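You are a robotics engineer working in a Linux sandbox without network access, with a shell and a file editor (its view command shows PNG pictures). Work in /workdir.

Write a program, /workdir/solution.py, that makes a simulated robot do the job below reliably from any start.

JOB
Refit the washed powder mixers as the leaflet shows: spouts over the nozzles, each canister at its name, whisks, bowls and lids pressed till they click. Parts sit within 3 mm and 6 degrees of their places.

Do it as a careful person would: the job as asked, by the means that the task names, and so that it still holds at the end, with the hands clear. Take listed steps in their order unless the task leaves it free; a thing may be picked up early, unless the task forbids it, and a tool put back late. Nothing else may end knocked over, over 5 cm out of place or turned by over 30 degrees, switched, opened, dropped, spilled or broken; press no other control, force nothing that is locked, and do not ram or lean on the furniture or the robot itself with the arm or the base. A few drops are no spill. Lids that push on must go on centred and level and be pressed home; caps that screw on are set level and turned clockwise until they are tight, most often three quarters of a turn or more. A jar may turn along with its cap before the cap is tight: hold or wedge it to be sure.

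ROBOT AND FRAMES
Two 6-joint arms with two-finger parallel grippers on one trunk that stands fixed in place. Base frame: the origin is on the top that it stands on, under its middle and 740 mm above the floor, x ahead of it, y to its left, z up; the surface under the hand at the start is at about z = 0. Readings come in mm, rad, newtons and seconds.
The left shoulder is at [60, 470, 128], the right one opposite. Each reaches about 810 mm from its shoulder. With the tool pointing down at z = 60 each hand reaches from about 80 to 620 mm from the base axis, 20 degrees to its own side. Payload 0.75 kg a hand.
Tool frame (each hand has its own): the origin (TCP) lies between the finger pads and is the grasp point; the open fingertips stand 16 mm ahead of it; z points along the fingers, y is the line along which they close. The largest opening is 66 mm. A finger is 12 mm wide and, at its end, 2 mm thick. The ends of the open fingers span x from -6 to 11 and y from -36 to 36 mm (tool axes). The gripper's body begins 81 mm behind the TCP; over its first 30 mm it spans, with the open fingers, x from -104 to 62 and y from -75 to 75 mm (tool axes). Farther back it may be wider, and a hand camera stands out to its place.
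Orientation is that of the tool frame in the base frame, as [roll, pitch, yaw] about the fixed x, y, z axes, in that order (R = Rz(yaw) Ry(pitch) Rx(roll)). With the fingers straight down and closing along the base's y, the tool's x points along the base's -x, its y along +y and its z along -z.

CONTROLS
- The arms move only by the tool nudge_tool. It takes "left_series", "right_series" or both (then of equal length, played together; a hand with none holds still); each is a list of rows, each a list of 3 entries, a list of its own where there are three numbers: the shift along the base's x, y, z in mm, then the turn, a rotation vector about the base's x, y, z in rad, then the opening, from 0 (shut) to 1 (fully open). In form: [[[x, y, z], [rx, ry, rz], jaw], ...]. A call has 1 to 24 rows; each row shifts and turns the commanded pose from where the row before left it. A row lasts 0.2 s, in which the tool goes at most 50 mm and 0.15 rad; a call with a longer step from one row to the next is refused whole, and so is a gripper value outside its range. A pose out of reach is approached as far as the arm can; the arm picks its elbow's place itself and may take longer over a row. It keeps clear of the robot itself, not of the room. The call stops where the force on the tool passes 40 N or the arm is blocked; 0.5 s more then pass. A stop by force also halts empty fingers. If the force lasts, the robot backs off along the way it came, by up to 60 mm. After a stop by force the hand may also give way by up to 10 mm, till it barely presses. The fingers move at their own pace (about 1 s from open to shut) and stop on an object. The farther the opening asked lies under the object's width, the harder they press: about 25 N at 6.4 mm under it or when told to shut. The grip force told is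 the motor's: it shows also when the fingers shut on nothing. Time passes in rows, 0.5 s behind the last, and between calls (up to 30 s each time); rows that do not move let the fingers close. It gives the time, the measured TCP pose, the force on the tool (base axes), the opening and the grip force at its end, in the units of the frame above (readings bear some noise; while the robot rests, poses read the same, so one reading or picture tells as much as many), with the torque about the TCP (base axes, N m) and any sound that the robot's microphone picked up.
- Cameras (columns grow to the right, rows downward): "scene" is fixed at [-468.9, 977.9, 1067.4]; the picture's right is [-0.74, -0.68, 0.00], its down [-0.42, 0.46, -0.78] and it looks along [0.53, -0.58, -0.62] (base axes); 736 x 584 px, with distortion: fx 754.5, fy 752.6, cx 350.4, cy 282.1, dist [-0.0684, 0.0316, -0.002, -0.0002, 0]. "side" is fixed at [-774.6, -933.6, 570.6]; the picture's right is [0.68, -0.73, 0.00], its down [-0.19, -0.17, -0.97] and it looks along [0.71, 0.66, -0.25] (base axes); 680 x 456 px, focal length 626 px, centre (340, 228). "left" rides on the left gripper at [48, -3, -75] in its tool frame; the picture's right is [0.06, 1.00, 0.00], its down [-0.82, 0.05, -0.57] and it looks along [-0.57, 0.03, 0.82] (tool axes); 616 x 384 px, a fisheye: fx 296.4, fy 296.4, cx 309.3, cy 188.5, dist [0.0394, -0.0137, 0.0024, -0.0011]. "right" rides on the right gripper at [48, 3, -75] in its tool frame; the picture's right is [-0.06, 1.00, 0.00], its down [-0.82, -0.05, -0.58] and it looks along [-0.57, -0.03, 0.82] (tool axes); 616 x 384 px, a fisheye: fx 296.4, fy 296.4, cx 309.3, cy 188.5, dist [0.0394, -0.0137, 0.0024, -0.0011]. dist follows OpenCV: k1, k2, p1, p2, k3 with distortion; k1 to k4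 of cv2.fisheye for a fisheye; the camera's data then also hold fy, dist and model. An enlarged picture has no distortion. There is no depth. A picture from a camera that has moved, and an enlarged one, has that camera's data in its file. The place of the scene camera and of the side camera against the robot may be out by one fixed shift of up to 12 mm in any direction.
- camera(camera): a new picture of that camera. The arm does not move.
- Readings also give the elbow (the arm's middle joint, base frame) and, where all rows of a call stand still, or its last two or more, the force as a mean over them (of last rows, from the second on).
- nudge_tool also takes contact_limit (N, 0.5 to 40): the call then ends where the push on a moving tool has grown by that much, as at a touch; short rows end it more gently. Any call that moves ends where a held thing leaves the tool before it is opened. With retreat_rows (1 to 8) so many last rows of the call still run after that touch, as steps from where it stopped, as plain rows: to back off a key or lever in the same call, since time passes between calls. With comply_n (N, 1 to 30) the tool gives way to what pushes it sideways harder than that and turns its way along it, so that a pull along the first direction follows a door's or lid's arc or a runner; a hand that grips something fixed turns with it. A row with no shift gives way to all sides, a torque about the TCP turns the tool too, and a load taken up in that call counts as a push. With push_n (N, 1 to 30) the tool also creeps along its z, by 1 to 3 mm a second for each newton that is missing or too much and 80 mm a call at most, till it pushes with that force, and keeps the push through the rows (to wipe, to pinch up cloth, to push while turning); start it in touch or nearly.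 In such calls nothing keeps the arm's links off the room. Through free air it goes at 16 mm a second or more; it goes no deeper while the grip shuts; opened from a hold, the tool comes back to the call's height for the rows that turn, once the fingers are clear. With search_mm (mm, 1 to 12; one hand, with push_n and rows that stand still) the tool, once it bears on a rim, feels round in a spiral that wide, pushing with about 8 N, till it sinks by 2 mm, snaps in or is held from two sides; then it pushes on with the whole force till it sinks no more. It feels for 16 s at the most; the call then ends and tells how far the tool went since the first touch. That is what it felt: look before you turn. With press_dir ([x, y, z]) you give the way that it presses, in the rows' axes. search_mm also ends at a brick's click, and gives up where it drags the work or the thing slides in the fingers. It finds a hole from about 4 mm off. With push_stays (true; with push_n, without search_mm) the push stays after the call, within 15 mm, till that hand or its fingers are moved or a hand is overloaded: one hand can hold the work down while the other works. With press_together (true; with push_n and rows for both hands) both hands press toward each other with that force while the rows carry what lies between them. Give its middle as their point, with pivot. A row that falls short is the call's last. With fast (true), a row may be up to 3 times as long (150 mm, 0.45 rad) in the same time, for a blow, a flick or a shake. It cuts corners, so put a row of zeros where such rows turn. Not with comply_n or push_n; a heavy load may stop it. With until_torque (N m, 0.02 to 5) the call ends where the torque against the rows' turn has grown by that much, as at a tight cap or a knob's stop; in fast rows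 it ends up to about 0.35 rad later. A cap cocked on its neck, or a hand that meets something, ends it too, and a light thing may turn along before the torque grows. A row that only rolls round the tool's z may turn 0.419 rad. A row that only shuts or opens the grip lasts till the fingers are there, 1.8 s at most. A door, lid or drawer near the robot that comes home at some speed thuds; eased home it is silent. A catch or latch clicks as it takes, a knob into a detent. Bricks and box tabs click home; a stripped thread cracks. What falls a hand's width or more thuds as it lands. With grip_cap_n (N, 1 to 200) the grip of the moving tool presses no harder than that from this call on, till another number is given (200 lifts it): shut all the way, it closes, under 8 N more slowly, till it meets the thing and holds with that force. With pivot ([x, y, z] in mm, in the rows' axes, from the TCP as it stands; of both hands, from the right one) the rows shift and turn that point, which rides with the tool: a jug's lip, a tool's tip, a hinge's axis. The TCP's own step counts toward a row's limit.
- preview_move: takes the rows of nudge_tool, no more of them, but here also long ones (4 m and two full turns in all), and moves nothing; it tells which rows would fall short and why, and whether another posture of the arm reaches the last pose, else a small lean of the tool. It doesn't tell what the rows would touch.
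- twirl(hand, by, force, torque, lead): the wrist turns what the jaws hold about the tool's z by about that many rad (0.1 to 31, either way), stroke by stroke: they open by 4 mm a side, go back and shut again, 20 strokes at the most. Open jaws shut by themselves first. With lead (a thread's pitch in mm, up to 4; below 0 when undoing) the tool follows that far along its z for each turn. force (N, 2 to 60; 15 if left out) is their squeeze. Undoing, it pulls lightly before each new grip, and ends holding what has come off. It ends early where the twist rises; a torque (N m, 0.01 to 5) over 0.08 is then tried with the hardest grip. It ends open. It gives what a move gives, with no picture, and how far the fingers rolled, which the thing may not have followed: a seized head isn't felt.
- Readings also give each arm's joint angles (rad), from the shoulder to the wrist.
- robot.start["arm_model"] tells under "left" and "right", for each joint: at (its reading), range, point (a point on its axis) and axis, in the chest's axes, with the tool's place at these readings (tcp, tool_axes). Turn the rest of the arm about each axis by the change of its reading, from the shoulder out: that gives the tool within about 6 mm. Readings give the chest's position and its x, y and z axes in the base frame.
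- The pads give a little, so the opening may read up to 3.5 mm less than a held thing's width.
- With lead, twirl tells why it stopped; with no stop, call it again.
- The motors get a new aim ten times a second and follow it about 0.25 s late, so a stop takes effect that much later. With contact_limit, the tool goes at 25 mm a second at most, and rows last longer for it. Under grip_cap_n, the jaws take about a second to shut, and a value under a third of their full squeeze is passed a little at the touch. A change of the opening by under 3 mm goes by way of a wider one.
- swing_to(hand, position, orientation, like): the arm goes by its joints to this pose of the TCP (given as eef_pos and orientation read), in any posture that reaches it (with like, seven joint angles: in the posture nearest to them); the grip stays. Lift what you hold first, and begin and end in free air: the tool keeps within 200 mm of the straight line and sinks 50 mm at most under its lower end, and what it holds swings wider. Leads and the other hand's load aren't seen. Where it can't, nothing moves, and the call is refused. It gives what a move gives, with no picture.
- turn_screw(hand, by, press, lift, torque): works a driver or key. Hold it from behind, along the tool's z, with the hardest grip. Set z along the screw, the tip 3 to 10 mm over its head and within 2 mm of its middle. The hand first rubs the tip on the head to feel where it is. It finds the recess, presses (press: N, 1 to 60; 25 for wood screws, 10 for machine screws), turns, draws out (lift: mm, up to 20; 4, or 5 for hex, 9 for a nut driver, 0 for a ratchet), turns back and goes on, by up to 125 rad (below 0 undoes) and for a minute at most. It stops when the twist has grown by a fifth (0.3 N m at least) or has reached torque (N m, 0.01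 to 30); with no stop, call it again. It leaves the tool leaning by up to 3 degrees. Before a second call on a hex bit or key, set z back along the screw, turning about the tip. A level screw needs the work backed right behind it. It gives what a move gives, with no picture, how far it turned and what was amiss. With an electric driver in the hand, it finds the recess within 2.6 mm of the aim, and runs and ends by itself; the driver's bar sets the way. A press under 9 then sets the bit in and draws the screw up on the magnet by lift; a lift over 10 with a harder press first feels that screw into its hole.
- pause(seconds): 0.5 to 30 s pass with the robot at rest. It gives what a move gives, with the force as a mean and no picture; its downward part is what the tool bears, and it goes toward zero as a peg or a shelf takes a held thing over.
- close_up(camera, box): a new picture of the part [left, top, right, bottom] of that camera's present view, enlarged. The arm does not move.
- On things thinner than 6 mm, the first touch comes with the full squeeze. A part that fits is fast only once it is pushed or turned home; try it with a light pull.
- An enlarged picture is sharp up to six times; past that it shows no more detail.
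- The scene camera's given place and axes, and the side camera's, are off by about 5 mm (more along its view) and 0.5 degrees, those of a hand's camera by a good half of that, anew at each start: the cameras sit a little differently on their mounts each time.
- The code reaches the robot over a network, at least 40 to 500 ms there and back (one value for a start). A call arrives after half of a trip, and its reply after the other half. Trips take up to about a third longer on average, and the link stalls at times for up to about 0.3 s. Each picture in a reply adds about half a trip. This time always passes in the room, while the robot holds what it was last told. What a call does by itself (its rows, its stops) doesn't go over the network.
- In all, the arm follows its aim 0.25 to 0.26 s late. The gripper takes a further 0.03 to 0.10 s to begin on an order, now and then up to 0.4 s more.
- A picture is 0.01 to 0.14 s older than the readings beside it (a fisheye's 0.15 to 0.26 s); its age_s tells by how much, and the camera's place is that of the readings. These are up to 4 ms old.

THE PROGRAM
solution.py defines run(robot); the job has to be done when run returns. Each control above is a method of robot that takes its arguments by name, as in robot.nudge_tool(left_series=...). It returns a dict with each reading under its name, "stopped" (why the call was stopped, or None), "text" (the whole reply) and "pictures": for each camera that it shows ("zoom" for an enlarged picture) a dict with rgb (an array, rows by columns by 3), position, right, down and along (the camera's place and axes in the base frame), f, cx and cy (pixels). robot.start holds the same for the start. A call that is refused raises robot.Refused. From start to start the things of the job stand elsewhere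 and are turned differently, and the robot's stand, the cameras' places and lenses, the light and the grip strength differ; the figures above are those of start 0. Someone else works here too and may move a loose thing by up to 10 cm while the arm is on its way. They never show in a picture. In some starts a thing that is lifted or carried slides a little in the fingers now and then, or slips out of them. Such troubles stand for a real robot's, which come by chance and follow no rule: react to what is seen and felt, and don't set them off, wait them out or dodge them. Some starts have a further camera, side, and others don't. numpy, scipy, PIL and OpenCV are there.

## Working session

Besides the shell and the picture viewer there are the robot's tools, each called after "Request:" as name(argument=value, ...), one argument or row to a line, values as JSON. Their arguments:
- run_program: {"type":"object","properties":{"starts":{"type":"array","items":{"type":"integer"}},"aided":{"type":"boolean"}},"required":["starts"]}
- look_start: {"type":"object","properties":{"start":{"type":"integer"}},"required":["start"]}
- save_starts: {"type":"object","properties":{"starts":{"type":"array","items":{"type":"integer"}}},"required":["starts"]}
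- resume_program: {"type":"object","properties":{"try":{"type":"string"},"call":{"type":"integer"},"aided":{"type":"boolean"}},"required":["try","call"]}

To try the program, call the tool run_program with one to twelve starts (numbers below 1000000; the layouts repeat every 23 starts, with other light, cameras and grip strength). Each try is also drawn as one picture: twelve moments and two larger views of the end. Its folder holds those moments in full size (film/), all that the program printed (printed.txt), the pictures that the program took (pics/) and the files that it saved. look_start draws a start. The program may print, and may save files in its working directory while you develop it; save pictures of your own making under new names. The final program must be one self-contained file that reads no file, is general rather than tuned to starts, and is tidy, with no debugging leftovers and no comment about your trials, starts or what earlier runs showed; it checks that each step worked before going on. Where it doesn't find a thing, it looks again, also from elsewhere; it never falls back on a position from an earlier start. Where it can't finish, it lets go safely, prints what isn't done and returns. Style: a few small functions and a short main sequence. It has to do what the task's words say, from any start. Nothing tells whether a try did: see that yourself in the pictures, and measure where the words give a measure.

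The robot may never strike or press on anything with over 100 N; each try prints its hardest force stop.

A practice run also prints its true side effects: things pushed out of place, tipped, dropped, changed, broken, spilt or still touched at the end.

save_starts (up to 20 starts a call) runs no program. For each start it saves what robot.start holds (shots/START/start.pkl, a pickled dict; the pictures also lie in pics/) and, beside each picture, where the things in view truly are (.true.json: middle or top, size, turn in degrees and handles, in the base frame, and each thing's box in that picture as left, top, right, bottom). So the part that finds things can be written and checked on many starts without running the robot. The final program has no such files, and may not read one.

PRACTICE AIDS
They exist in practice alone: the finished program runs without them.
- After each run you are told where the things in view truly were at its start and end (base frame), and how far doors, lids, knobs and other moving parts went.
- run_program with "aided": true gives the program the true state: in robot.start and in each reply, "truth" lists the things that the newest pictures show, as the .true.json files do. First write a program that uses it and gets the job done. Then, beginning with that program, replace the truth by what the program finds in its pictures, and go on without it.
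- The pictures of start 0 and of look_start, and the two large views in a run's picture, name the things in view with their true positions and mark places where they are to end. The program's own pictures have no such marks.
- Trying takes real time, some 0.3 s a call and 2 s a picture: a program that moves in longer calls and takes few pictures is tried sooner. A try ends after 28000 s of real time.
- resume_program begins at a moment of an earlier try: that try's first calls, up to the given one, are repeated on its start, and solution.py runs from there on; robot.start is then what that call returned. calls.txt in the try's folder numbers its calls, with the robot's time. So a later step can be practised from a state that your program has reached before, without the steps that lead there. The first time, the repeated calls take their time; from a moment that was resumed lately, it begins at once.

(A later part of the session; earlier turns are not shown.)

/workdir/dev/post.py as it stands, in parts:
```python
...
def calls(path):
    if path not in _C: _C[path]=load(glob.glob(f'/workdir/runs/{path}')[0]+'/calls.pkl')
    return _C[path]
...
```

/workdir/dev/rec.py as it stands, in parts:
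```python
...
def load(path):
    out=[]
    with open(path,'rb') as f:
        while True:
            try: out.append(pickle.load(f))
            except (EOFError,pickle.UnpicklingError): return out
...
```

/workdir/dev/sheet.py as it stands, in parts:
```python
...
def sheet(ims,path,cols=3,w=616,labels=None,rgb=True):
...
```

```bash
cd /workdir; cat dev/src/l_find.py dev/src/l_survey.py; cat dev/x_fall.py
```

```text
# ----------------------------------------------------------- finding things

STOCK = (LEAFLET, MATCHA, COCOA, LID, LID, TRAP, TRAP, BOWL, BOWL, NOZZLE, NOZZLE, STAND, SEAL, SEAL, WHISK, WHISK)
CELL = 4
TABLE = np.mgrid[-80:860:CELL, -680:680:CELL, :1].astype(float)[..., 0].transpose(1, 2, 0)


def covered(view, shape):
    """The pixels that a shape, given in the room, covers."""
    corners = apply(inv(view.camera), shape.triangles)
    share = np.linspace(0, 1, 5, endpoint=False)[:, None]
    rims = (corners[:, :, None] * (1 - share) + np.roll(corners, -1, 1)[:, :, None] * share).reshape(-1, 15, 3)
    mask = np.zeros(view.rgb.shape[:2], np.uint8)
    for rim in view.project(rims[(rims[..., 2] > 0).any(1)]):
        cv2.fillPoly(mask, [np.rint(rim).astype(np.int32)], 1)
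    return cv2.dilate(mask, np.ones((5, 5))) > 0


def explain(view, thing):
    view.blank |= covered(view, (thing.kind.body + thing.kind.shape).placed(thing.T))


def pixels_at(view, points):
    """The rows and columns at which a view shows points of the room; outside it, its blank corner."""
    pixels = view.project(apply(inv(view.camera), points))
    pixels = np.rint(pixels * view.holds(pixels)[..., None]).astype(int)
    return pixels[..., 1], pixels[..., 0]


def sort_colours(view, machine, on_deck=False):
    """Tell each pixel's colour, as against that of the table.  Blank pixels tell nothing:
    they show the hand, or the machine, on which only red and amber can be made out, and white on its deck."""
    rows, columns = np.indices(view.rgb.shape[:2])
    beyond = np.hypot(columns - view.centre[0], rows - view.centre[1]) > view.focal[0]
    beyond |= covered(view, view.screens.placed(view.camera))
    view.blank = beyond | covered(view, MACHINE.placed(machine))
    tones = np.log(view.rgb + 6.0)
    warm = (tones[..., 0] - tones[..., 2] > 0.12) & ~view.blank
    at = pixels_at(view, TABLE[30:170:4, 40:-40:4])
    tones -= np.median(tones[at][warm[at]], 0) if warm[at].any() else (5, 4.9, 4.7)
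    light, red, blue = tones.mean(2), tones[..., 0] - tones[..., 1], tones[..., 2] - tones[..., 1]
    grey = (blue - red > 0.15) & (blue - red < 0.5) & (blue > 0.06)
    view.colours = {"table": (np.abs(red) < 0.08) & (np.abs(blue) < 0.09),
                    "red": (red > 0.33) & (blue > -0.3), "amber": (blue < -0.22) & (red > -0.08),
                    "brown": (red > 0.08) & (red < 0.45) & (blue > -0.3) & (light < -0.12),
                    "green": (red < -0.15) & (blue < 0.05), "blue": blue - red > 0.55,
                    "white": grey & (light > 0.05), "grey": grey & (light > -0.95), "black": grey & (light < -0.2)}
    vivid = (view.colours["red"] | view.colours["amber"]) & (light > -0.7)
    if on_deck:
        deck = covered(view, box(-30, 36, -95, 95, DECK, DECK + 1).placed(machine))
        view.colours["grey"] &= view.colours["white"] | ~deck
        vivid |= deck
    view.blank &= ~vivid | beyond


def agreement(views, colour, points):
    """For each point, the share of the views that show the colour there."""
    hits, seen = 0, 0.2
    for view in views:
        at = pixels_at(view, points)
        hits, seen = hits + (view.colours[colour][at] & ~view.blank[at]), seen + ~view.blank[at]
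    return hits / seen


def table_top(views):
    """The cells of TABLE that lie on the table."""
    bare = cv2.morphologyEx(np.uint8(agreement(views, "table", TABLE) > 0.5), cv2.MORPH_OPEN, np.ones((5, 5)))
    outline = max(cv2.findContours(bare, cv2.RETR_EXTERNAL, cv2.CHAIN_APPROX_SIMPLE)[0], key=cv2.contourArea)
    return cv2.fillConvexPoly(0 * bare, cv2.convexHull(outline), 1) > 0


def stencil(kind, rest):
    """Points that should show a thing's colour and points beside it that should not, with their weights."""
    inner = apply(rest, kind.specks)
    outer = grid(range(-240, 240, 4), range(-240, 240, 4), [0], [0]).T + np.r_[inner.mean(0), 0]
    outer = outer[np.abs(clearances(outer, set_at(rest, kind.solids)) - 9.5) < 3.5, :3]
    outer = outer[norm(outer[:, None, :2] - inner[:, :2], axis=2).min(1) < 28]
    outer = outer[np.linspace(0, len(outer) - 1, 40).astype(int)]
    return np.vstack([inner, outer]), np.r_[np.full(len(inner), 1 / len(inner)), np.full(40, -0.7 / 40)]


def peaks(heat, least, count):
    """The highest few peaks of a map."""
    spots = np.argwhere((heat == cv2.dilate(heat, np.ones((11, 11)))) & (heat > max(least, 0.4 * heat.max())))
    return sorted(map(tuple, spots), key=lambda spot: -heat[spot])[:count]


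def likely_places(share, area, points, weights, yaws, count=5):
    """The few (x, y, yaw) at which the stencil suits a map of TABLE best."""
    half = int(norm(points[:, :2], axis=1).max() / CELL) + 2
    heats = []
    for yaw in yaws:
        kernel = np.zeros((2 * half + 1,) * 2, np.float32)
        np.add.at(kernel, tuple(np.rint(apply(flat(0, 0, 0, yaw), points)[:, :2] / CELL).astype(int).T + half), weights)
        heats.append(cv2.filter2D(share, -1, kernel) * area)
    return [np.r_[TABLE[spot][:2], yaws[np.argmax([h[spot] for h in heats])]] for spot in peaks(np.max(heats, 0), 0.05, count)]


def laid_by_colour(views, colour, points, weights, place, yaws):
    """The pose near a place (x, y, yaw) at which the stencil suits all the views best, and how well."""
    near = grid(*[range(-2, 3)] * 3).T / [1, 1, max(30, norm(points[:, :2], axis=1).max())]
    for changes in (3 * near, yaws[:, None] * Z, 3 * near, 1.5 * near):
        tries = place + changes
        poses = flat(tries[:, 0], tries[:, 1], 0, tries[:, 2])
        scores = agreement(views, colour, apply(poses, points)) ** 2 @ weights
        place = tries[scores.argmax()]
    return poses[scores.argmax()], scores.max()


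def laid_by_edges(bench, views, kind, T, afloat=0):
    """T made finer by the edges in the best views, and how well those bear it out.
    The part is taken to rest as at T, unless it is afloat by so many mm."""
    def worth(view):
        return np.mean(~view.blank[pixels_at(view, apply(T, kind.specks))]) ** 2 / norm(T[:3, 3] - view.camera[:3, 3])

    screens = bench.screens(T)
    mm = 2 + kind.size.max() / 40
    doubt = spread((mm, mm, max(2, afloat)), (0.5, 0.5, 6) if upright(T) and not afloat else 8)
    fits = [measure(view, kind.shape, T, doubt, screens, reach=pixels_for(view, T, 1.5 * mm + 30 * (kind is LEAFLET)) + 1, stages=(5, 3, 3))
            for view in sorted(views, key=worth)[-3:] if worth(view) > 0.4 * max(map(worth, views))]
    weights = [np.linalg.inv(np.linalg.inv(fit.weight + 1e-4 * np.eye(6)) + spread(1.5, 0.4)) for fit in fits]
    step = np.linalg.solve(sum(weights) + np.linalg.inv(doubt), sum(w @ offset(fit.T, T) for w, fit in zip(weights, fits)) + STILL)
    return moved(T, step), sum(fit.support * fit.count for fit in fits) / (10 + sum(fit.count for fit in fits))


def with_spout(bench, views, kind, T):
    """T turned so that the spout lies where the views show its colour beside the body, and not where they show none."""
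    ways, votes = turned_ways(T, kind.body_turns), 0
    for view in views:
        at = pixels_at(view, apply(ways, kind.spout.specks(30)))
        votes += np.sum((view.colours[kind.colour][at] - 0.35) * ~(view.blank | covered(view, kind.body.placed(T)))[at], 1)
    return laid_by_edges(bench, views, kind, ways[votes.argmax()])[0]


def find(bench, views, kind):
    """The likeliest thing of that kind among what the views show and nothing else explains, or None."""
    share = np.float32(agreement(views, kind.colour, TABLE + Z * kind.specks[:, 2].mean()) ** 2)
    best, best_score = None, 0.08
    for rest in kind.rests:
        points, weights = stencil(kind, rest)
        yaws = np.arange(0, 360 / (kind.body_turns if upright(rest) else 1), 10 if kind.size.max() < 300 else 3) * DEG
        for place in likely_places(share, bench.area, points, weights, yaws):
            near = [view for view in views if not view.blank[pixels_at(view, apply(flat(*place[:2], 0, place[2]), points))].all()]
            T, suits = laid_by_colour(near, kind.colour, points, weights, place, yaws)
            if 0.9 * suits > best_score:
                T, support = laid_by_edges(bench, near, kind, T @ rest)
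                trail.append((kind.name, T, suits, support))  #DEV
                if support > 0.3 and suits * support > best_score:
                    best, best_score = Thing(kind, T), suits * support
    if best:
        best.score = best_score  #DEV
        best.T = with_spout(bench, views, kind, best.T) if kind.spout else best.T
        for view in views:
            explain(view, best)
    return best


def blots(bench, views, kind, count=2):
    """The likeliest places, on the table or the machine, where the views show the kind's colour and nothing explains it."""
    ground, size = bench.ground(TABLE), np.sqrt(kind.size.prod())
    share = np.max([agreement(views, kind.colour, ground + Z * size * level) ** 3 for level in (0.15, 0.5)], 0)
    inner, outer = (cv2.GaussianBlur(np.float32(share * bench.area if k < 0.5 else share), (0, 0), k * size / CELL) for k in (0.35, 0.9))
    spots = peaks(inner - 1.5 * outer, 0.015, count)
    log('  blots', kind.name, *['%s %.2f' % (f1(ground[s]), (inner - 1.5 * outer)[s]) for s in spots])  #DEV
    return [ground[spot] for spot in spots]


def any_way(bench, views, kind, place):
    """The pose of a part that lies near a place in whatever way, and how well the edges in close views bear it out."""
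    size = kind.size.max()
    view = max(views, key=lambda view: np.mean(~view.blank[pixels_at(view, place + size / 3 * grid(*[(-1, 0, 1)] * 3).T)]))
    screens, reach = bench.screens(flat(*place)), pixels_for(view, flat(*place), 6 + size / 3)
    ways = [flat(*place, yaw * DEG) @ tipped(kind.body, pitch, heading * DEG) for heading in range(0, 360 // kind.body_turns, 90)
            for pitch in range(0, 91 if kind is SEAL else 181, 18) for yaw in range(0, 360, 18)]
    fits = [measure(view, kind.shape, T, spread((size / 3, size / 3, 6), 8), screens, reach=reach, stages=(10, 6)) for T in ways]
    found = []
    for fit in sorted(fits, key=lambda fit: fit.support)[-16:]:
        T = laid_by_edges(bench, views, kind, fit.T, 6)[0]
        found.append(laid_by_edges(bench, views, kind, T, 3))
    trail.extend(found)  #DEV
    return max(found, key=lambda pair: pair[1])


def off(solids):
    """The cells of TABLE that these solids leave free."""
    return clearances(np.dstack([TABLE + 15 * Z, 0 * TABLE[..., 0]]), solids) > 8


def matcha_lane(bench, views):
    """The lane whose name plates are green, like the matcha canister's."""
    plates = [apply(bench.gauge.machine, grid(range(94, 112, 2), range(int(y) - 20, int(y) + 21, 2), [TOWER]).T) for y in LANES]
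    green = [sum(view.colours["green"][pixels_at(view, plate)].sum() for view in views) for plate in plates]
    log('green', green)  #DEV
    if max(green) < 2 * min(green) + 20:
        raise Trouble("the name plates cannot be told apart")
    return LANES[np.argmax(green)]


def take_stock(bench, views):
    """Note the table's extent and everything on it, and tell which lane is named MATCHA."""
    top = table_top(views)
    bench.wall = cuboid(TABLE[top][:, 0].max(), 1500, -1000, 1000, 0, 1000)
    bench.area = (cv2.erode(np.uint8(top), np.ones((13, 13))) > 0) & off(ROBOT_SOLIDS) & (TABLE[..., 0] > -30)
    for kind in STOCK:
        thing = find(bench, views, kind)
        bench.things += [thing] if thing else []
        if thing and kind is LEAFLET:
            bench.area &= off(set_at(thing.T, kind.solids))
    log('STOCK', *['%s%s%.0f' % (t.kind.name[:3], f1(np.r_[t.T[:3, 3], yaw_of(t.T) / DEG]), 100 * t.score) for t in bench.things]); trail.clear()  #DEV
    return matcha_lane(bench, views)


# ---------------------------------------------------------- looking around

# Where the left hand's camera looks, which way and from how far; the right one does the mirror image.
SURVEY = [((340, 0, 80), (0.45, -0.45, -0.77), 400), ((330, 0, 80), (0.1, -0.6, -0.8), 310), ((330, 0, 80), (0.6, -0.1, -0.8), 310),
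          ((150, 90, 0), -Z, 370), ((170, 300, 0), -Z, 370), ((400, 400, 0), -Z, 420), ((510, 130, 0), -Z, 420)]


def viewpoint(arm, target, direction, distance, solids):
    """A tool pose from which the camera sees the target, as nearly along that direction as the arm allows."""
    aim = inv(arm.mount @ pose(rot(0.2 * X), (0, 0, 0)) @ flat(0, 0, distance))
    slant, heading, spin = grid((0, 15, 30, 45), range(0, 360, 30), range(0, 360, 30)) * DEG
    ways = hand_pose(target, heading, slant, heading + spin) @ aim
    astray = np.arccos(np.clip(unit(target - (ways @ arm.mount)[:, :3, 3]) @ unit(direction), -1, 1))
    costs = tool_costs(arm, ways, FULL_GAP, [(-25, 0)], solids) + (astray / 0.25) ** 2
    if np.isinf(costs.min()):
        raise Trouble("no place to look from")
    return ways[costs.argmin()]


def calibrate_on(bench, view):
    if bench.gauge is None:
        fit = search_machine(view)
        if fit.support > 0.5:
            bench.gauge = Gauge(bench.arms, flat(*fit.T[:2, 3], 0, yaw_of(fit.T)))
    else:
        fit = sight_machine(view, bench.gauge)
    if fit.support > 0.5 and fit.count > 150:
        e = offset(fit.T, bench.gauge.machine)  #DEV
        bench.gauge.add(view, fit)
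        log(view.arm.side, view.arm.robot.n, 'sup %.2f n %d' % (fit.support, fit.count), f1(e * K6), 'M', f1(bench.gauge.machine[:3, 3]), 'cam', f1(view.camera[:3, 3]), f1(view.camera[:3, 2]))  #DEV
    else: log(view.arm.side, view.arm.robot.n, 'NO FIT sup %.2f n %d' % (fit.support, fit.count))  #DEV


def tour(bench, arm):
    """Views of the whole of an arm's half of the table, one by one."""
    mirror, solids = np.array([1, np.sign(arm.shoulder[1]), 1]), bench.solids() + UNSEEN
    bench.clear_for(arm)
    for target, direction, distance in SURVEY:
        travel(arm, viewpoint(arm, target * mirror, direction * mirror, distance, solids), solids)
        yield


def survey(bench):
    """Look the table over with both hands, and learn on the way where the machine stands and how the arms err."""
    views = []
    for arm in bench.arms:
        for _ in tour(bench, arm):
            if arm.mount_support < 0.8:
                find_mount(arm)
            views.append(arm.look())
            calibrate_on(bench, views[-1])
    if bench.gauge is None:
        raise Trouble("the machine was not found")
    for view in views:
        view.camera = view.arm.tool_at(view.joints) @ view.arm.mount
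        sort_colours(view, bench.gauge.machine)
    return views


def glance(bench, arm, kind, points=()):
    """A view in which to seek a part of that kind; all known things are blank in it,
    but for red and amber, which only seals and nozzles show."""
    view = arm.look(points)
    sort_colours(view, bench.gauge.machine, kind in (WHISK, BOWL))
    telling = ~view.blank & view.colours[kind.colour] & (kind in (SEAL, NOZZLE))
    for thing in sorted(bench.standing(), key=lambda thing: thing.kind is kind):
        explain(view, thing)
        view.blank &= ~telling | (thing.kind is kind)
    return view


def look_round(bench, kind, place, distance, points=()):
    """Views of a place from several sides."""
    arm = min(bench.arms, key=lambda arm: norm(arm.shoulder - place))
    solids = bench.solids() + [cylinder(distance - 120, 0, place[2] + 110, *place[:2])]
    bench.clear_for(arm)
    for heading in (0, 2, 4):
        travel(arm, viewpoint(arm, place, (0.45 * np.cos(heading), 0.45 * np.sin(heading), -1), distance, solids), solids)
        yield glance(bench, arm, kind, points)


def examine(bench, kind, place):
    """The part of that kind that lies near a place, or None."""
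    corners = place + (20 + 0.7 * kind.size.max()) * grid((-1, 1), (-1, 1), (0, 0.6)).T
    views = list(look_round(bench, kind, place, 270, corners))
    T, support = any_way(bench, views, kind, place)
    T = with_spout(bench, views, kind, T) if kind.spout else T
    gap = clearances(np.insert(apply(T, kind.shape.edges[:, :3]), 3, 0, axis=1), bench.solids() + [TABLE_TOP]).min()
    log('  EXAMINED', kind.name, views[-1].arm.robot.n, 'sup %.2f gap %.1f' % (support, gap), f1(T[:3, 3]), 'pitch %.0f' % (np.arccos(T[2, 2]) / DEG), [(round(np.arccos(U[2, 2]) / DEG), round(float(s), 2)) for U, s in trail[-16:]][::-2]); trail.clear()  #DEV
    return Thing(kind, T) if support > 0.45 and abs(gap) < 7 else None


def hiding_places(bench, kind):
    """Where a missing part may be: round the place where it was last, on the machine there, or anywhere on the table."""
    if kind in bench.lost:
        last = bench.lost.pop(kind)
        yield from blots(bench, list(look_round(bench, kind, last, 340)), kind)
        if last[2] > 0:
            yield last
    yield from blots(bench, [glance(bench, arm, kind) for arm in bench.arms for _ in tour(bench, arm)], kind, 3)


def look_for(bench, kind):
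    for place in hiding_places(bench, kind):
        part = examine(bench, kind, place)
        if part:
            return bench.things.append(part)
    raise Trouble(f"a {kind.name} cannot be found")


exec(open('/workdir/dev/x_run.py').read().split('_run=run')[0])
import os
SC=[(BOWL,[(50,84)]),(BOWL,[(50,84),(130,180)]),(WHISK,[(50,109)]),(TRAP,[(50,118)]),(LID,[(50,122)]),(MATCHA,[(45,90)]),
    (NOZZLE,[(50,80),(130,180)]),(SEAL,[(0,0,(5,28))]),(WHISK,[(50,109,(-5,0))]),(BOWL,[(10,10,(-3,0))]),(NOZZLE,[(40,80,(0,0))]),(COCOA,[(45,90)])]
def lean_of(g): return np.arccos(np.clip(-g.held[:,2,2],-1,1))/DEG
def topple(b,kind,lean,pitch,deck=None,part=None):
    picks=[]
    for p in [part] if part else b.loose(kind):
        for g in (kind.grasps,kind.rough):
            bad=(g.width>10)*50 if kind in (MATCHA,COCOA) else (g.width<13)*50
            picks.append(Pick(b,p,g,[pick_costs(a,g,p,b.solids(p))-g.dislike+abs(lean_of(g)-lean)/2+bad+10*norm((g.open-g.held)[:,:3,:3],axis=(1,2)) for a in b.arms]))
    pk=min(picks,key=lambda p:p.cost); take(b,pk); arm,part=pk.arm,pk.part; part.bound=55
    back=-inv(part.in_hand)[:3,2]; rest=tipped(kind.shape,pitch,np.arctan2(back[1],back[0]))
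    for h in (2,10,25,45):
        if deck: x,y,yaw=grid(*(b.gauge.machine[:2,3]+deck),ROUND*DEG); z=DECK+h+(22 if kind is SEAL else 0)
        else: x,y,yaw=grid(range(120,400,40),range(-330,331,40),ROUND*DEG); z=h
        P=flat(x,y,z,yaw)@rest; room=clearances(np.insert(apply(P,kind.shape.edges[::40,:3]),3,0,axis=2),b.solids()).min(1)
        c=tool_costs(arm,P@inv(part.in_hand),part.width,place_way(35),b.solids())+(0 if deck else (np.maximum(0,50-room)/6)**2)
        c=c+np.random.default_rng(1).uniform(0,1.5,len(c))
        if c.min()<6: break
    T=P[c.argmin()]; log('TOPPLE',kind.name,'h',h,'cost %.1f'%c.min(),f1(T[:3,3]),f1(T[:3,2]))
    travel(arm,backed(T@inv(part.in_hand),30,0),b.solids()); lower_to(arm,T,1,within=3); let_go(arm,T); b.lose(part)
def recover(b,kind,n,left=[]):
    troubled=False
    for _ in range(9):
        save(b)
        try:
            if troubled: free_hands(b)
            troubled=False
            if len(b.loose(kind))<n: look_for(b,kind)
            part=b.things[-1]
            if left: topple(b,kind,*left.pop(0),part=part); continue
            if upright(part.T) and part.T[2,3]<10: log('UPRIGHT'); return
            pick=plan_pick(b,part,None)
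            if np.isinf(pick.cost): log('NO PICK'); return
            take(b,pick); part.bound=55; put_down(b,pick.arm)
        except Trouble as t:
            log('Trouble',t); troubled=True
            if 'cannot be found' in str(t): return
def run(robot):
    sys.stdout=open('log.txt','w',buffering=1); t=time.time(); robot=Recorder(robot)
    kind,todo=SC[int(os.getcwd().split('start')[-1])%23%12]; n=1 if kind in (MATCHA,COCOA) else 2
    try:
        if RESUME: b=restore(robot,*RESUME); recover(b,kind,n,LEFT)
        else:
            b=Bench(robot); take_stock(b,survey(b)); save(b); topple(b,kind,*todo[0]); recover(b,kind,n,todo[1:])
        b.clear_for(None)
    except Exception: print(traceback.format_exc()[-1200:])
    print('END real %.0f cpu %.0f calls %d'%(time.time()-t,time.process_time(),robot.n))
RESUME=None; LEFT=[]
```

```bash
cd /workdir; for s in 95 96 101 97; do echo "=== $s"; grep -v -E "^(left|right) [0-9]+ sup|settle|^  (held|mach|spout|gap)" runs/026_start$s/log.txt | cut -c1-230 | tail -n +3 | head -42; done
```

```text
=== 95
MOUNT right sup 0.92 [2.1 -0.7 3.6 0.1 0.1 0.3]
right 34 NO FIT sup 0.00 n 0
STOCK lea[647.4 279.7 0.7 -0.3]42 mat[302.1 -459.0 -2.2 -153.6]35 lid[443.7 226.2 0.3 68.9]64 lid[554.6 -227.0 0.1 79.4]61 ste[200.5 131.5 1.7 14.2]46 ste[548.9 7.4 -0.6 2.1]41 bow[351.8 -191.1 -0.0 -165.0]54 bow[385.5 -314.3 0.9 
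green [np.int64(1736), np.int64(66)]
TAKE steam trap right call 36 cost 0.2 lean 50 width 58.0 direct False
  see steam trap 39 sup 0.63 323 [1.4 -0.5 -2.3 -0.7 0.4 0.3]
  see steam trap 41 sup 0.71 292 [-0.1 0.2 -0.0 0.2 -0.1 -0.4]
TOPPLE steam trap h 45 cost 0.3 [169.8 -170.0 79.5] [-0.9 0.0 -0.5]
   open [-0.4 0.2 1.9 0.1 -0.0 -0.1] F [0.2 1.1 1.3] gap 66.1
  blots steam trap [448.0 -36.0 140.0] 0.23 [132.0 -172.0 0.0] 0.18
  EXAMINED steam trap 69 sup 0.29 gap -3.6 [474.7 -59.4 178.1] pitch 111 [(87, 0.0), (69, 0.0), (95, 0.25), (151, 0.0), (150, 0.0), (24, 0.23), (167, 0.0), (37, 0.0)]
  EXAMINED steam trap 75 sup 0.63 gap -6.4 [130.2 -170.4 -5.2] pitch 3 [(3, 0.63), (3, 0.63), (3, 0.63), (3, 0.63), (3, 0.63), (3, 0.63), (3, 0.63), (3, 0.63)]
UPRIGHT
END real 286 cpu 63 calls 76
=== 96
MOUNT right sup 0.95 [-2.0 1.1 -3.8 -0.3 0.2 0.2]
STOCK lea[628.2 394.9 -3.9 1.2]64 mat[481.3 -371.6 -2.1 -51.9]39 coc[212.0 453.0 -2.2 -91.9]16 lid[461.5 244.7 0.6 84.9]69 lid[558.3 -107.8 1.0 42.3]65 ste[20.1 136.8 0.2 -0.2]46 ste[346.3 276.1 -1.4 14.1]34 bow[313.5 -91.4 -1.2 -
green [np.int64(1521), np.int64(0)]
TAKE lid left call 34 cost 0.2 lean 50 width 13.2 direct False
  see lid 37 sup 0.92 295 [-0.2 -0.2 -1.5 0.2 -0.3 -0.1]
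  see lid 39 sup 0.88 245 [-0.1 -0.6 0.4 -0.1 0.0 0.0]
TOPPLE lid h 25 cost 0.3 [126.4 271.7 79.1] [-0.8 -0.2 -0.5]
   open [-0.2 -1.0 -0.1 0.1 -0.0 -0.4] F [2.0 2.9 2.0] gap 31.1
  blots lid [144.0 272.0 0.0] 0.28 [380.0 120.0 139.9] 0.24
  EXAMINED lid 61 sup 0.82 gap -2.7 [145.3 274.6 25.7] pitch 176 [(178, 0.81), (176, 0.79), (176, 0.79), (176, 0.76), (179, 0.78), (135, 0.41), (140, 0.53), (14, 0.58)]
TAKE lid left call 61 cost 13.4 lean 130 width 56.5 direct False
  see lid 64 sup 0.94 306 [-0.9 -3.2 2.4 3.0 1.8 -0.1]
  see lid 66 sup 0.91 264 [0.2 0.0 0.1 -0.0 -0.2 -0.0]
  stopover pitch 0 cost inf
  stopover pitch 25 cost inf
  stopover pitch 50 cost inf
  stopover pitch 65 cost inf
  stopover pitch 180 cost 30.5
  turn cost 0.5
   set down [-0.0 0.6 1.7 0.2 -0.5 -0.4] F [-0.2 -0.2 6.0] gap 55.9
   open [-0.2 0.5 1.6 0.4 -0.4 -0.2] F [-0.8 -0.7 -0.4] gap 66.0
  blots lid [96.0 244.0 0.0] 0.29 [372.0 132.0 139.9] 0.19
  EXAMINED lid 89 sup 0.82 gap -1.5 [94.9 244.3 27.0] pitch 178 [(178, 0.8), (178, 0.8), (178, 0.78), (162, 0.62), (114, 0.33), (178, 0.82), (139, 0.46), (3, 0.58)]
TAKE lid left call 89 cost 13.3 lean 130 width 56.5 direct False
  see lid 91 sup 0.77 307 [-3.3 -3.1 2.2 -0.9 -0.9 -0.1]
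  see lid 93 sup 0.96 264 [-1.0 0.3 -0.0 -1.5 -0.0 0.0]
  stopover pitch 0 cost inf
  stopover pitch 25 cost inf
  stopover pitch 50 cost inf
  stopover pitch 65 cost inf
  stopover pitch 180 cost 30.3
  turn cost 0.3
   set down [1.2 -0.4 1.8 -0.2 -0.4 -0.3] F [-1.4 -0.7 5.3] gap 55.9
   open [0.4 0.8 1.6 -0.1 -0.3 0.0] F [-0.9 0.1 0.6] gap 66.0
  blots lid [100.0 244.0 0.0] 0.29 [376.0 124.0 139.9] 0.22
  EXAMINED lid 116 sup 0.80 gap -2.3 [95.9 243.9 25.8] pitch 176 [(178, 0.78), (178, 0.78), (178, 0.76), (175, 0.72), (177, 0.77), (2, 0.68), (176, 0.8), (42, 0.54)]
TAKE lid left call 116 cost 13.4 lean 130 width 56.5 direct False
  see lid 118 sup 0.10 306 [1.1 -2.5 3.4 -1.4 -2.0 -2.4]
Trouble the lid is not where it was
  blots lid [44.0 280.0 0.0] 0.23 [372.0 128.0 139.9] 0.20
  EXAMINED lid 131 sup 0.78 gap -2.5 [43.7 284.6 25.5] pitch 177 [(178, 0.76), (178, 0.76), (177, 0.78), (180, 0.75), (3, 0.65), (3, 0.65), (178, 0.76), (169, 0.68)]
TAKE lid left call 131 cost 13.5 lean 130 width 56.5 direct False
=== 101
STOCK lea[684.5 331.7 0.3 2.8]77 mat[253.9 -466.9 -1.8 -172.9]44 coc[405.1 379.5 -1.2 -17.8]16 lid[531.4 -261.5 1.1 169.9]63 lid[517.2 217.9 0.7 97.7]63 ste[355.7 200.4 -0.1 27.8]38 ste[626.6 -27.8 -0.9 -0.1]32 bow[367.6 -187.2 -0
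green [np.int64(2085), np.int64(54)]
TAKE bowl right call 36 cost 0.0 lean 10 width 58 direct False
  see bowl 38 sup 0.85 275 [-0.8 0.0 -1.6 -0.4 0.1 -0.6]
  see bowl 40 sup 0.79 272 [0.9 0.6 0.4 0.1 -0.2 -0.2]
TOPPLE bowl h 2 cost 0.8 [301.0 -7.9 60.8] [0.2 0.1 1.0]
  way 5 gap 2 room 0.22
   open [-1.8 -1.6 -0.7 -0.0 0.2 -0.3] F [0.3 1.7 -0.2] gap 66.1
  blots bowl [512.0 552.0 0.0] 0.08 [476.0 -60.0 140.1] 0.07
  EXAMINED bowl 66 sup 0.22 gap 17.0 [517.1 517.7 79.1] pitch 130 [(105, 0.11), (172, 0.04), (86, 0.13), (169, 0.11), (167, 0.07), (167, 0.07), (171, 0.06), (167, 0.1)]
  EXAMINED bowl 73 sup 0.53 gap -27.2 [444.8 -27.2 171.6] pitch 103 [(86, 0.0), (100, 0.0), (98, 0.47), (78, 0.43), (28, 0.0), (103, 0.53), (69, 0.0), (26, 0.0)]
  EXAMINED bowl 80 sup 0.71 gap -1.7 [295.6 -9.0 53.1] pitch 0 [(1, 0.71), (0, 0.65), (0, 0.65), (1, 0.65), (1, 0.66), (1, 0.65), (0, 0.63), (1, 0.65)]
TAKE bowl right call 80 cost 0.0 lean 0 width 58 direct False
  see bowl 82 sup 0.76 319 [1.0 0.3 1.3 0.3 -1.3 -1.7]
Trouble the bowl is not where it was
  blots bowl [472.0 -60.0 140.1] 0.11
  EXAMINED bowl 96 sup 0.61 gap -34.7 [446.8 -31.4 161.6] pitch 85 [(86, 0.61), (81, 0.36), (85, 0.0), (70, 0.42), (28, 0.0), (33, 0.0), (111, 0.0), (112, 0.38)]
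  EXAMINED bowl 103 sup 0.71 gap -1.6 [295.5 -9.0 53.2] pitch 1 [(0, 0.71), (1, 0.65), (1, 0.65), (1, 0.66), (1, 0.67), (1, 0.64), (1, 0.65), (1, 0.65)]
TAKE bowl right call 103 cost 0.0 lean 0 width 58 direct False
  see bowl 105 sup 0.80 312 [1.0 0.2 1.0 0.2 -1.2 -0.7]
Trouble the bowl is not where it was
  blots bowl [472.0 -60.0 140.1] 0.12
  EXAMINED bowl 119 sup 0.59 gap -23.9 [427.5 -54.3 173.5] pitch 85 [(87, 0.0), (88, 0.0), (101, 0.44), (106, 0.44), (26, 0.0), (78, 0.55), (70, 0.42), (84, 0.59)]
  EXAMINED bowl 126 sup 0.71 gap -1.6 [295.7 -8.9 53.2] pitch 0 [(0, 0.71), (0, 0.64), (0, 0.64), (0, 0.64), (1, 0.66), (1, 0.64), (1, 0.66), (0, 0.63)]
TAKE bowl right call 126 cost 0.0 lean 0 width 58 direct False
  see bowl 128 sup 0.80 308 [0.7 0.3 1.2 0.2 -1.2 -0.8]
Trouble the bowl is not where it was
  blots bowl [472.0 -56.0 140.1] 0.10
  EXAMINED bowl 142 sup 0.52 gap -23.9 [428.3 -53.7 172.5] pitch 82 [(87, 0.0), (100, 0.0), (100, 0.44), (69, 0.41), (32, 0.0), (82, 0.52), (32, 0.0), (83, 0.0)]
  EXAMINED bowl 149 sup 0.71 gap -1.6 [295.6 -9.1 53.2] pitch 0 [(0, 0.71), (0, 0.65), (0, 0.65), (0, 0.65), (0, 0.66), (0, 0.65), (0, 0.63), (0, 0.64)]
TAKE bowl right call 149 cost 0.0 lean 0 width 58 direct False
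  see bowl 151 sup 0.79 311 [0.6 0.3 1.2 0.2 -1.1 -1.0]
Trouble the bowl is not where it was
  blots bowl [472.0 -60.0 140.1] 0.12
  EXAMINED bowl 165 sup 0.65 gap -32.9 [445.3 -31.0 163.6] pitch 87 [(87, 0.65), (101, 0.47), (84, 0.0), (83, 0.4), (66, 0.0), (28, 0.0), (31, 0.0), (112, 0.37)]
  EXAMINED bowl 172 sup 0.71 gap -1.7 [295.5 -9.0 53.2] pitch 1 [(1, 0.71), (1, 0.64), (0, 0.66), (0, 0.64), (1, 0.64), (1, 0.64), (1, 0.64), (0, 0.65)]
TAKE bowl right call 172 cost 0.0 lean 0 width 58 direct False
  see bowl 174 sup 0.80 308 [1.1 0.1 1.1 0.2 -1.3 -2.5]
Trouble the bowl is not where it was
  blots bowl [472.0 -60.0 140.1] 0.10 [500.0 556.0 0.0] 0.05
  EXAMINED bowl 188 sup 0.50 gap -33.2 [445.7 -87.9 160.2] pitch 78 [(86, 0.0), (96, 0.0), (84, 0.0), (70, 0.0), (28, 0.0), (30, 0.0), (26, 0.0), (112, 0.0)]
  EXAMINED bowl 196 sup 0.17 gap 14.0 [510.8 524.3 78.6] pitch 136 [(141, 0.14), (104, 0.09), (89, 0.15), (166, 0.11), (108, 0.11), (170, 0.1), (90, 0.16), (126, 0.12)]
=== 97
MOUNT right sup 0.90 [1.1 -4.3 5.0 0.0 0.1 -0.3]
right 32 NO FIT sup 0.00 n 0
STOCK lea[681.9 335.5 0.3 0.1]77 mat[374.3 -511.1 -1.1 -73.8]39 coc[416.9 459.9 -2.9 -155.9]15 lid[583.4 -148.0 0.1 101.0]60 lid[505.8 151.3 1.4 111.1]60 ste[404.1 219.0 -0.8 6.3]36 ste[578.2 -38.5 -1.0 -2.1]35 bow[383.7 -185.2 -0
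green [np.int64(1170), np.int64(0)]
TAKE matcha canister right call 34 cost 0.2 lean 45 width 2.7 direct False
  see matcha canister 36 sup 0.69 892 [-3.0 2.1 -0.7 0.2 0.1 0.2]
  see matcha canister 38 sup 0.64 606 [-0.8 0.4 -0.3 0.4 0.1 0.9]
    STOP 41 stopped in row 9 (right hand): the force on the tool passed its limit at 40 N (the readings are from after the
Traceback (most recent call last):
  File "solution.py", line 1979, in run
    b=Bench(robot); take_stock(b,survey(b)); save(b); topple(b,kind,*todo[0]); recover(b,kind,n,todo[1:])
                                                      ~~~~~~^^^^^^^^^^^^^^^^^
  File "solution.py", line 1945, in topple
    pk=min(picks,key=lambda p:p.cost); take(b,pk); arm,part=pk.arm,pk.part; part.bound=55
                                       ~~~~^^^^^^
  File "solution.py", line 1637, in take
    raise Trouble(f"the hand was stopped: {stopped}")
<run_path>.Trouble: the hand was stopped: stopped in row 9 (right hand): the force on the tool passed its limit at 40 N (the readings are from after the stop); the commanded pose is now the measured one

END real 125 cpu 22 calls 41
```

```bash
cd /workdir; cat dev/show.py; cat dev/post.py; cat dev/tools.py | head -60; cat dev/src/c_models.py
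```

```text
from tools import *; from rec import load
import glob
run=glob.glob(f'runs/{sys.argv[1]}*')[0]; C=load(run+'/calls.pkl'); ims=[]; lab=[]
for n in map(int,sys.argv[2].split(',')):
    while not C[n][2].get('pictures'): n+=1
    p=list(C[n][2]['pictures'].values())[0]; ims.append((255*(p['rgb']/255.)**.7).astype(np.uint8)); lab.append(n)
sheet(ims,'pics/a.png',cols=min(len(ims),int(sys.argv[4]) if len(sys.argv)>4 else 4),w=int(sys.argv[3]) if len(sys.argv)>3 else 380,labels=lab)
"""post mortem helpers"""
from tools import *; from rec import load
import glob,sol
exec(open('/workdir/dev/x_run.py').read().split('_run=run')[0])
sol.save=lambda b:None
def bench_at(path,n):
    ks=sorted(int(f.split('ck_')[1][:-4]) for f in glob.glob(f'/workdir/runs/{path}/ck_*.pkl'))
    return restore(None,path,max(k for k in ks if k<=n))
_C={}
def calls(path):
    if path not in _C: _C[path]=load(glob.glob(f'/workdir/runs/{path}')[0]+'/calls.pkl')
    return _C[path]
def view_at(path,n,b=None,off=0):
    b=b or bench_at(path,n); C=calls(path); n-=off; name,kw,r=C[n]; arm=b.arms[kw['camera']=='right']; m=n
    while f'{arm.side}_eef_pos' not in C[m][2]: m-=1
    arm.reading=C[m][2]; v=View(list(r['pictures'].values())[0]); v.arm,v.joints,v.gap=arm,arm.joints(),arm.read('finger_gap')
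    v.camera,v.screens=arm.tool()@arm.mount,fingers(v.gap).placed(inv(arm.mount)).edgeless()
    return b,arm,v
import sys,pickle; sys.path.insert(0,'/workdir/dev')
from sol import *; from sheet import sheet
np.set_printoptions(precision=2,suppress=True,linewidth=170)
def draw(view,fit,scale=2,img=None):
    im=cv2.resize(view.rgb,None,fx=scale,fy=scale,interpolation=cv2.INTER_CUBIC) if img is None else img
    if img is None: im=(255*(im/255.)**.7).astype(np.uint8)
    if fit.count:
        px=view.project(apply(fit.T,fit.rows[:,:3]))
        for p,v in zip(px,fit.vote):
            cv2.circle(im,tuple(np.rint(((p+.5)*scale-.5)*8).astype(int)),20,(0,255,0) if v>.5 else (255,255,0) if v>.15 else (255,0,255),-1,cv2.LINE_AA,3)
    return im
def wire(view,shape,T,scale=2,img=None,col=(0,255,255),screens=NOTHING):
    im=cv2.resize(view.rgb,None,fx=scale,fy=scale,interpolation=cv2.INTER_CUBIC) if img is None else img
    rows=seen_edges(view,shape,T,screens)
    for p in view.project(apply(T,rows[:,:3])): cv2.circle(im,tuple(np.rint(((p+.5)*scale-.5)*8).astype(int)),8,col,-1,cv2.LINE_AA,3)
    return im
def fit_dims(build,P,free,views,Ts,screens=None,iters=4,spreads=None,stages=(6,3),sig=1.5):
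    """joint fit of dimensions and poses"""
    P=dict(P); Ts=list(Ts); P0=dict(P)
    for it in range(iters):
        S=build(**P); S.edges=np.c_[S.edges,np.arange(len(S.edges))]
        dS=[(build(**{**P,k:P[k]+1e-4}).edges[:,:3]-S.edges[:,:3])/1e-4 for k in free]
        H=np.eye(len(free))/sig**2; g=np.array([P0[k]-P[k] for k in free])/sig**2; fits=[]
        for i,v in enumerate(views):
            sp=spreads[i] if spreads else spread(5,3)
            f=fit_shape(v,S,Ts[i],sp,screens[i] if screens else NOTHING,stages=stages); fits.append(f); Ts[i]=f.T
            if not f.count: continue
            J=pixel_jacobian(v,f.rows,f.T,f.normals); idx=f.rows[:,14].astype(int)
            K=np.stack([np.sum(J[:,:3]*(d[idx]@f.T[:3,:3].T),1) for d in dS],1)
            A=J.T@(J*f.w[:,None])+np.linalg.inv(sp); B=J.T@(K*f.w[:,None])
            H+=K.T@(K*f.w[:,None])-B.T@np.linalg.solve(A,B); g+=K.T@(f.w*f.miss)-B.T@np.linalg.solve(A,J.T@(f.w*f.miss))
        d=np.linalg.solve(H,g)
        for k,x in zip(free,d): P[k]+=x
    sd=np.sqrt(np.diag(np.linalg.inv(H)))
    print('  '.join(f'{k}={P[k]:.2f}({s:.2f})' for k,s in zip(free,sd))); print('support',[round(float(f.support),2) for f in fits])
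    return P,Ts,fits
# ------------------------------------------------- the machine and its parts
# The machine's origin lies on the table between its two bosses, x toward its tower.
# A part's origin is the middle of its underside; a spout points along its -x.

LANES = (55.0, -55.0)
DECK, BRACKET, TOWER = 54.6, 35.8, 140.0
HOLE_X, BAY_X = -52.0, 102.0


def bend(start, corner, end, count=5):
    t = np.linspace(0, 1, count)[:, None]
    return list((1 - t) ** 2 * start + 2 * t * (1 - t) * corner + t ** 2 * end)


def machine_shape():
    shape = (box(-34.3, 39.6, -99.2, 99.2, 3.1, DECK, 0.7) + box(39.6, 165.2, -99.2, 99.2, 3.1, TOWER, 0.7)
             + box(-67.8, -34.3, -79.6, 79.6, BRACKET - 4, BRACKET, 0.2) + box(-36.5, 168, -117.4, 117.4, 0.6, 3.1, 0.6)
             + label([(39.6, 20.1, 77.9), (39.6, -20.1, 77.9), (39.6, -20.1, 118), (39.6, 20.1, 118)]))
    lane = (lathe([(14.8, DECK), (14.8, 63.2), (13.5, 64.9), (0, 64.9)], 0.3)
            + lathe([(2.9, 64.9), (2.9, 74.8), (1.9, 75.8), (0, 75.8)], 0.3, 12)
            + lathe([(8.47, BRACKET), (8.45, BRACKET)]).clear().placed(flat(HOLE_X, 0))
            + loft([rectangle(42.1 + i, 161.7 - i, i - 32.6, 32.6 - i, z)
                    for i, z in ((0, TOWER), (0, 147.9), (2.4, 147.9), (4, 146.3), (4, TOWER))], 0.3, spacing=4.1)
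            + label(rectangle(91, 113.1, -23.1, 23.1, TOWER))
            + label([(39.6, 31, 121), (39.6, -31, 121), (39.6, -31, 135), (39.6, 31, 135)]))
    return sum((lane.placed(flat(0, y)) for y in LANES), shape)


def finger_shape():
    """The finger on the tool's +y side, with the jaws shut."""
    horn = block([(-25.2, 6.7, -51.2), (21.7, 7.1, -51.2), (21.7, 32.8, -51.2), (-25.2, 32.8, -51.2)]
                 + rectangle(-1.2, 9, 0, 1.55, 15.9), 0.1)
    drum = lathe([(0, 0), (13.5, 0), (13.5, 28), (0, 28)], sides=12).placed(pose(rot(-X * np.pi / 2), (13, 5.5, -48)))
    return Shape(horn.triangles, horn.edges[horn.edges[:, 2] > -40]) + (drum + box(-25, 21, 6.5, 34, -80, -51)).edgeless()


def fingers(gap):
    one = FINGER.placed(flat(0, gap / 2))
    other = one.placed(np.diag([1.0, -1, 1, 1]))
    return one + Shape(other.triangles[:, ::-1], other.edges)


MACHINE, FINGER = machine_shape(), finger_shape()
SEAL_SHAPE = lathe([(16.55, 0), (18.8, 0), (20, 1.3), (20, 7.7), (18.8, 9), (16.55, 9), (15.35, 7.7), (15.35, 1.3), (16.55, 0)])
WHISK_SHAPE = lathe([(0, 0), (14, 0), (14, 1.4), (6.47, 1.4)] + bend((6.47, 23), (6.47, 26), (3.5, 26)) + [(0, 26)], sides=32)
NOZZLE_SHAPE = lathe([(5, 0), (7.53, 0), (7.53, 21.6), (11.55, 21.6), (11.55, 34), (9.25, 34), (9.25, 24), (5, 22), (5, 0)],
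                     sides=32)
CUP = lathe([(24.1, 0), (24.1, 32), (25, 36), (28.1, 42), (29, 46), (29, 62), (26.3, 62), (25.3, 60), (25.3, 46),
             (20.65, 33), (20.65, 0), (24.1, 0)], 0.25)
SPOUT = pipe([(-22, 23)] + bend((-44, 21), (-52, 20.3), (-52, 13)) + [(-52, 7.3)], 5)
TRAP_SHAPE = lathe([(23, 0), (24.3, 0), (24.3, 8), (29, 8), (29, 18), (28.5, 20), (20.9, 20), (16.85, 13.6), (23, 8), (23, 0)])
CHUTE = pipe([(-55, 23)] + bend((-86, 23), (-96.4, 23), (-96.4, 12)) + [(-96.4, 5)], 9.2, 0.6)
CANISTER_SHAPE = (walls(-55.1, 55.1, -27.9, 27.9, 0, 35.3, 2.7, 0.4) + walls(-55.1, 55.1, -27.9, 27.9, 35.3, 100, 2.7).clear()
                  + CHUTE + label([(-55.1, 22.5, 63.3), (-55.1, -22.5, 63.3), (-55.1, -22.5, 79.2), (-55.1, 22.5, 79.2)]))
LID_SHAPE = (box(-55.5, 55.5, -28.25, 28.25, 6.8, 13.1, 0.3) + box(-51.3, 51.3, -24.1, 24.1, 0, 6.8, 0.4)
             + box(-25, 25, -6.6, 6.6, 13.1, 27.6, 0.6))
STAND_SHAPE = sum((lathe([(11.4, 8), (11.4, 22), (8.5, 22), (8.5, 8)], 0.5, 16).placed(flat(x, 0)) for x in (26, -26)),
                  box(-50, 50, -25, 25, 0, 8, 0.6))
LEAFLET_SHAPE = solid([(-96.5, 210, 0), (-96.5, -210, 0), (0, -210, 265), (0, 210, 265)], [[0, 1, 2, 3]], 1.5, spacing=6)
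```

```bash
cd /workdir; rm -f pics/a.png; python3 - <<'E'
import sys; sys.path.insert(0,'dev')
from tools import *; from rec import load
ims=[];lab=[]
for run,ns in (('026_start95',(71,73,75)),('026_start101',(76,78,80,82)),('026_start97',(38,))):
    C=load(f'runs/{run}/calls.pkl')
    for n in ns:
        while not C[n][2].get('pictures'): n-=1
        p=list(C[n][2]['pictures'].values())[0]; ims.append((255*(p['rgb']/255.)**.7).astype(np.uint8)); lab.append(f'{run[9:]} {n}')
sheet(ims,'pics/a.png',cols=4,w=380,labels=lab)
E
```

```text
(no output)
```

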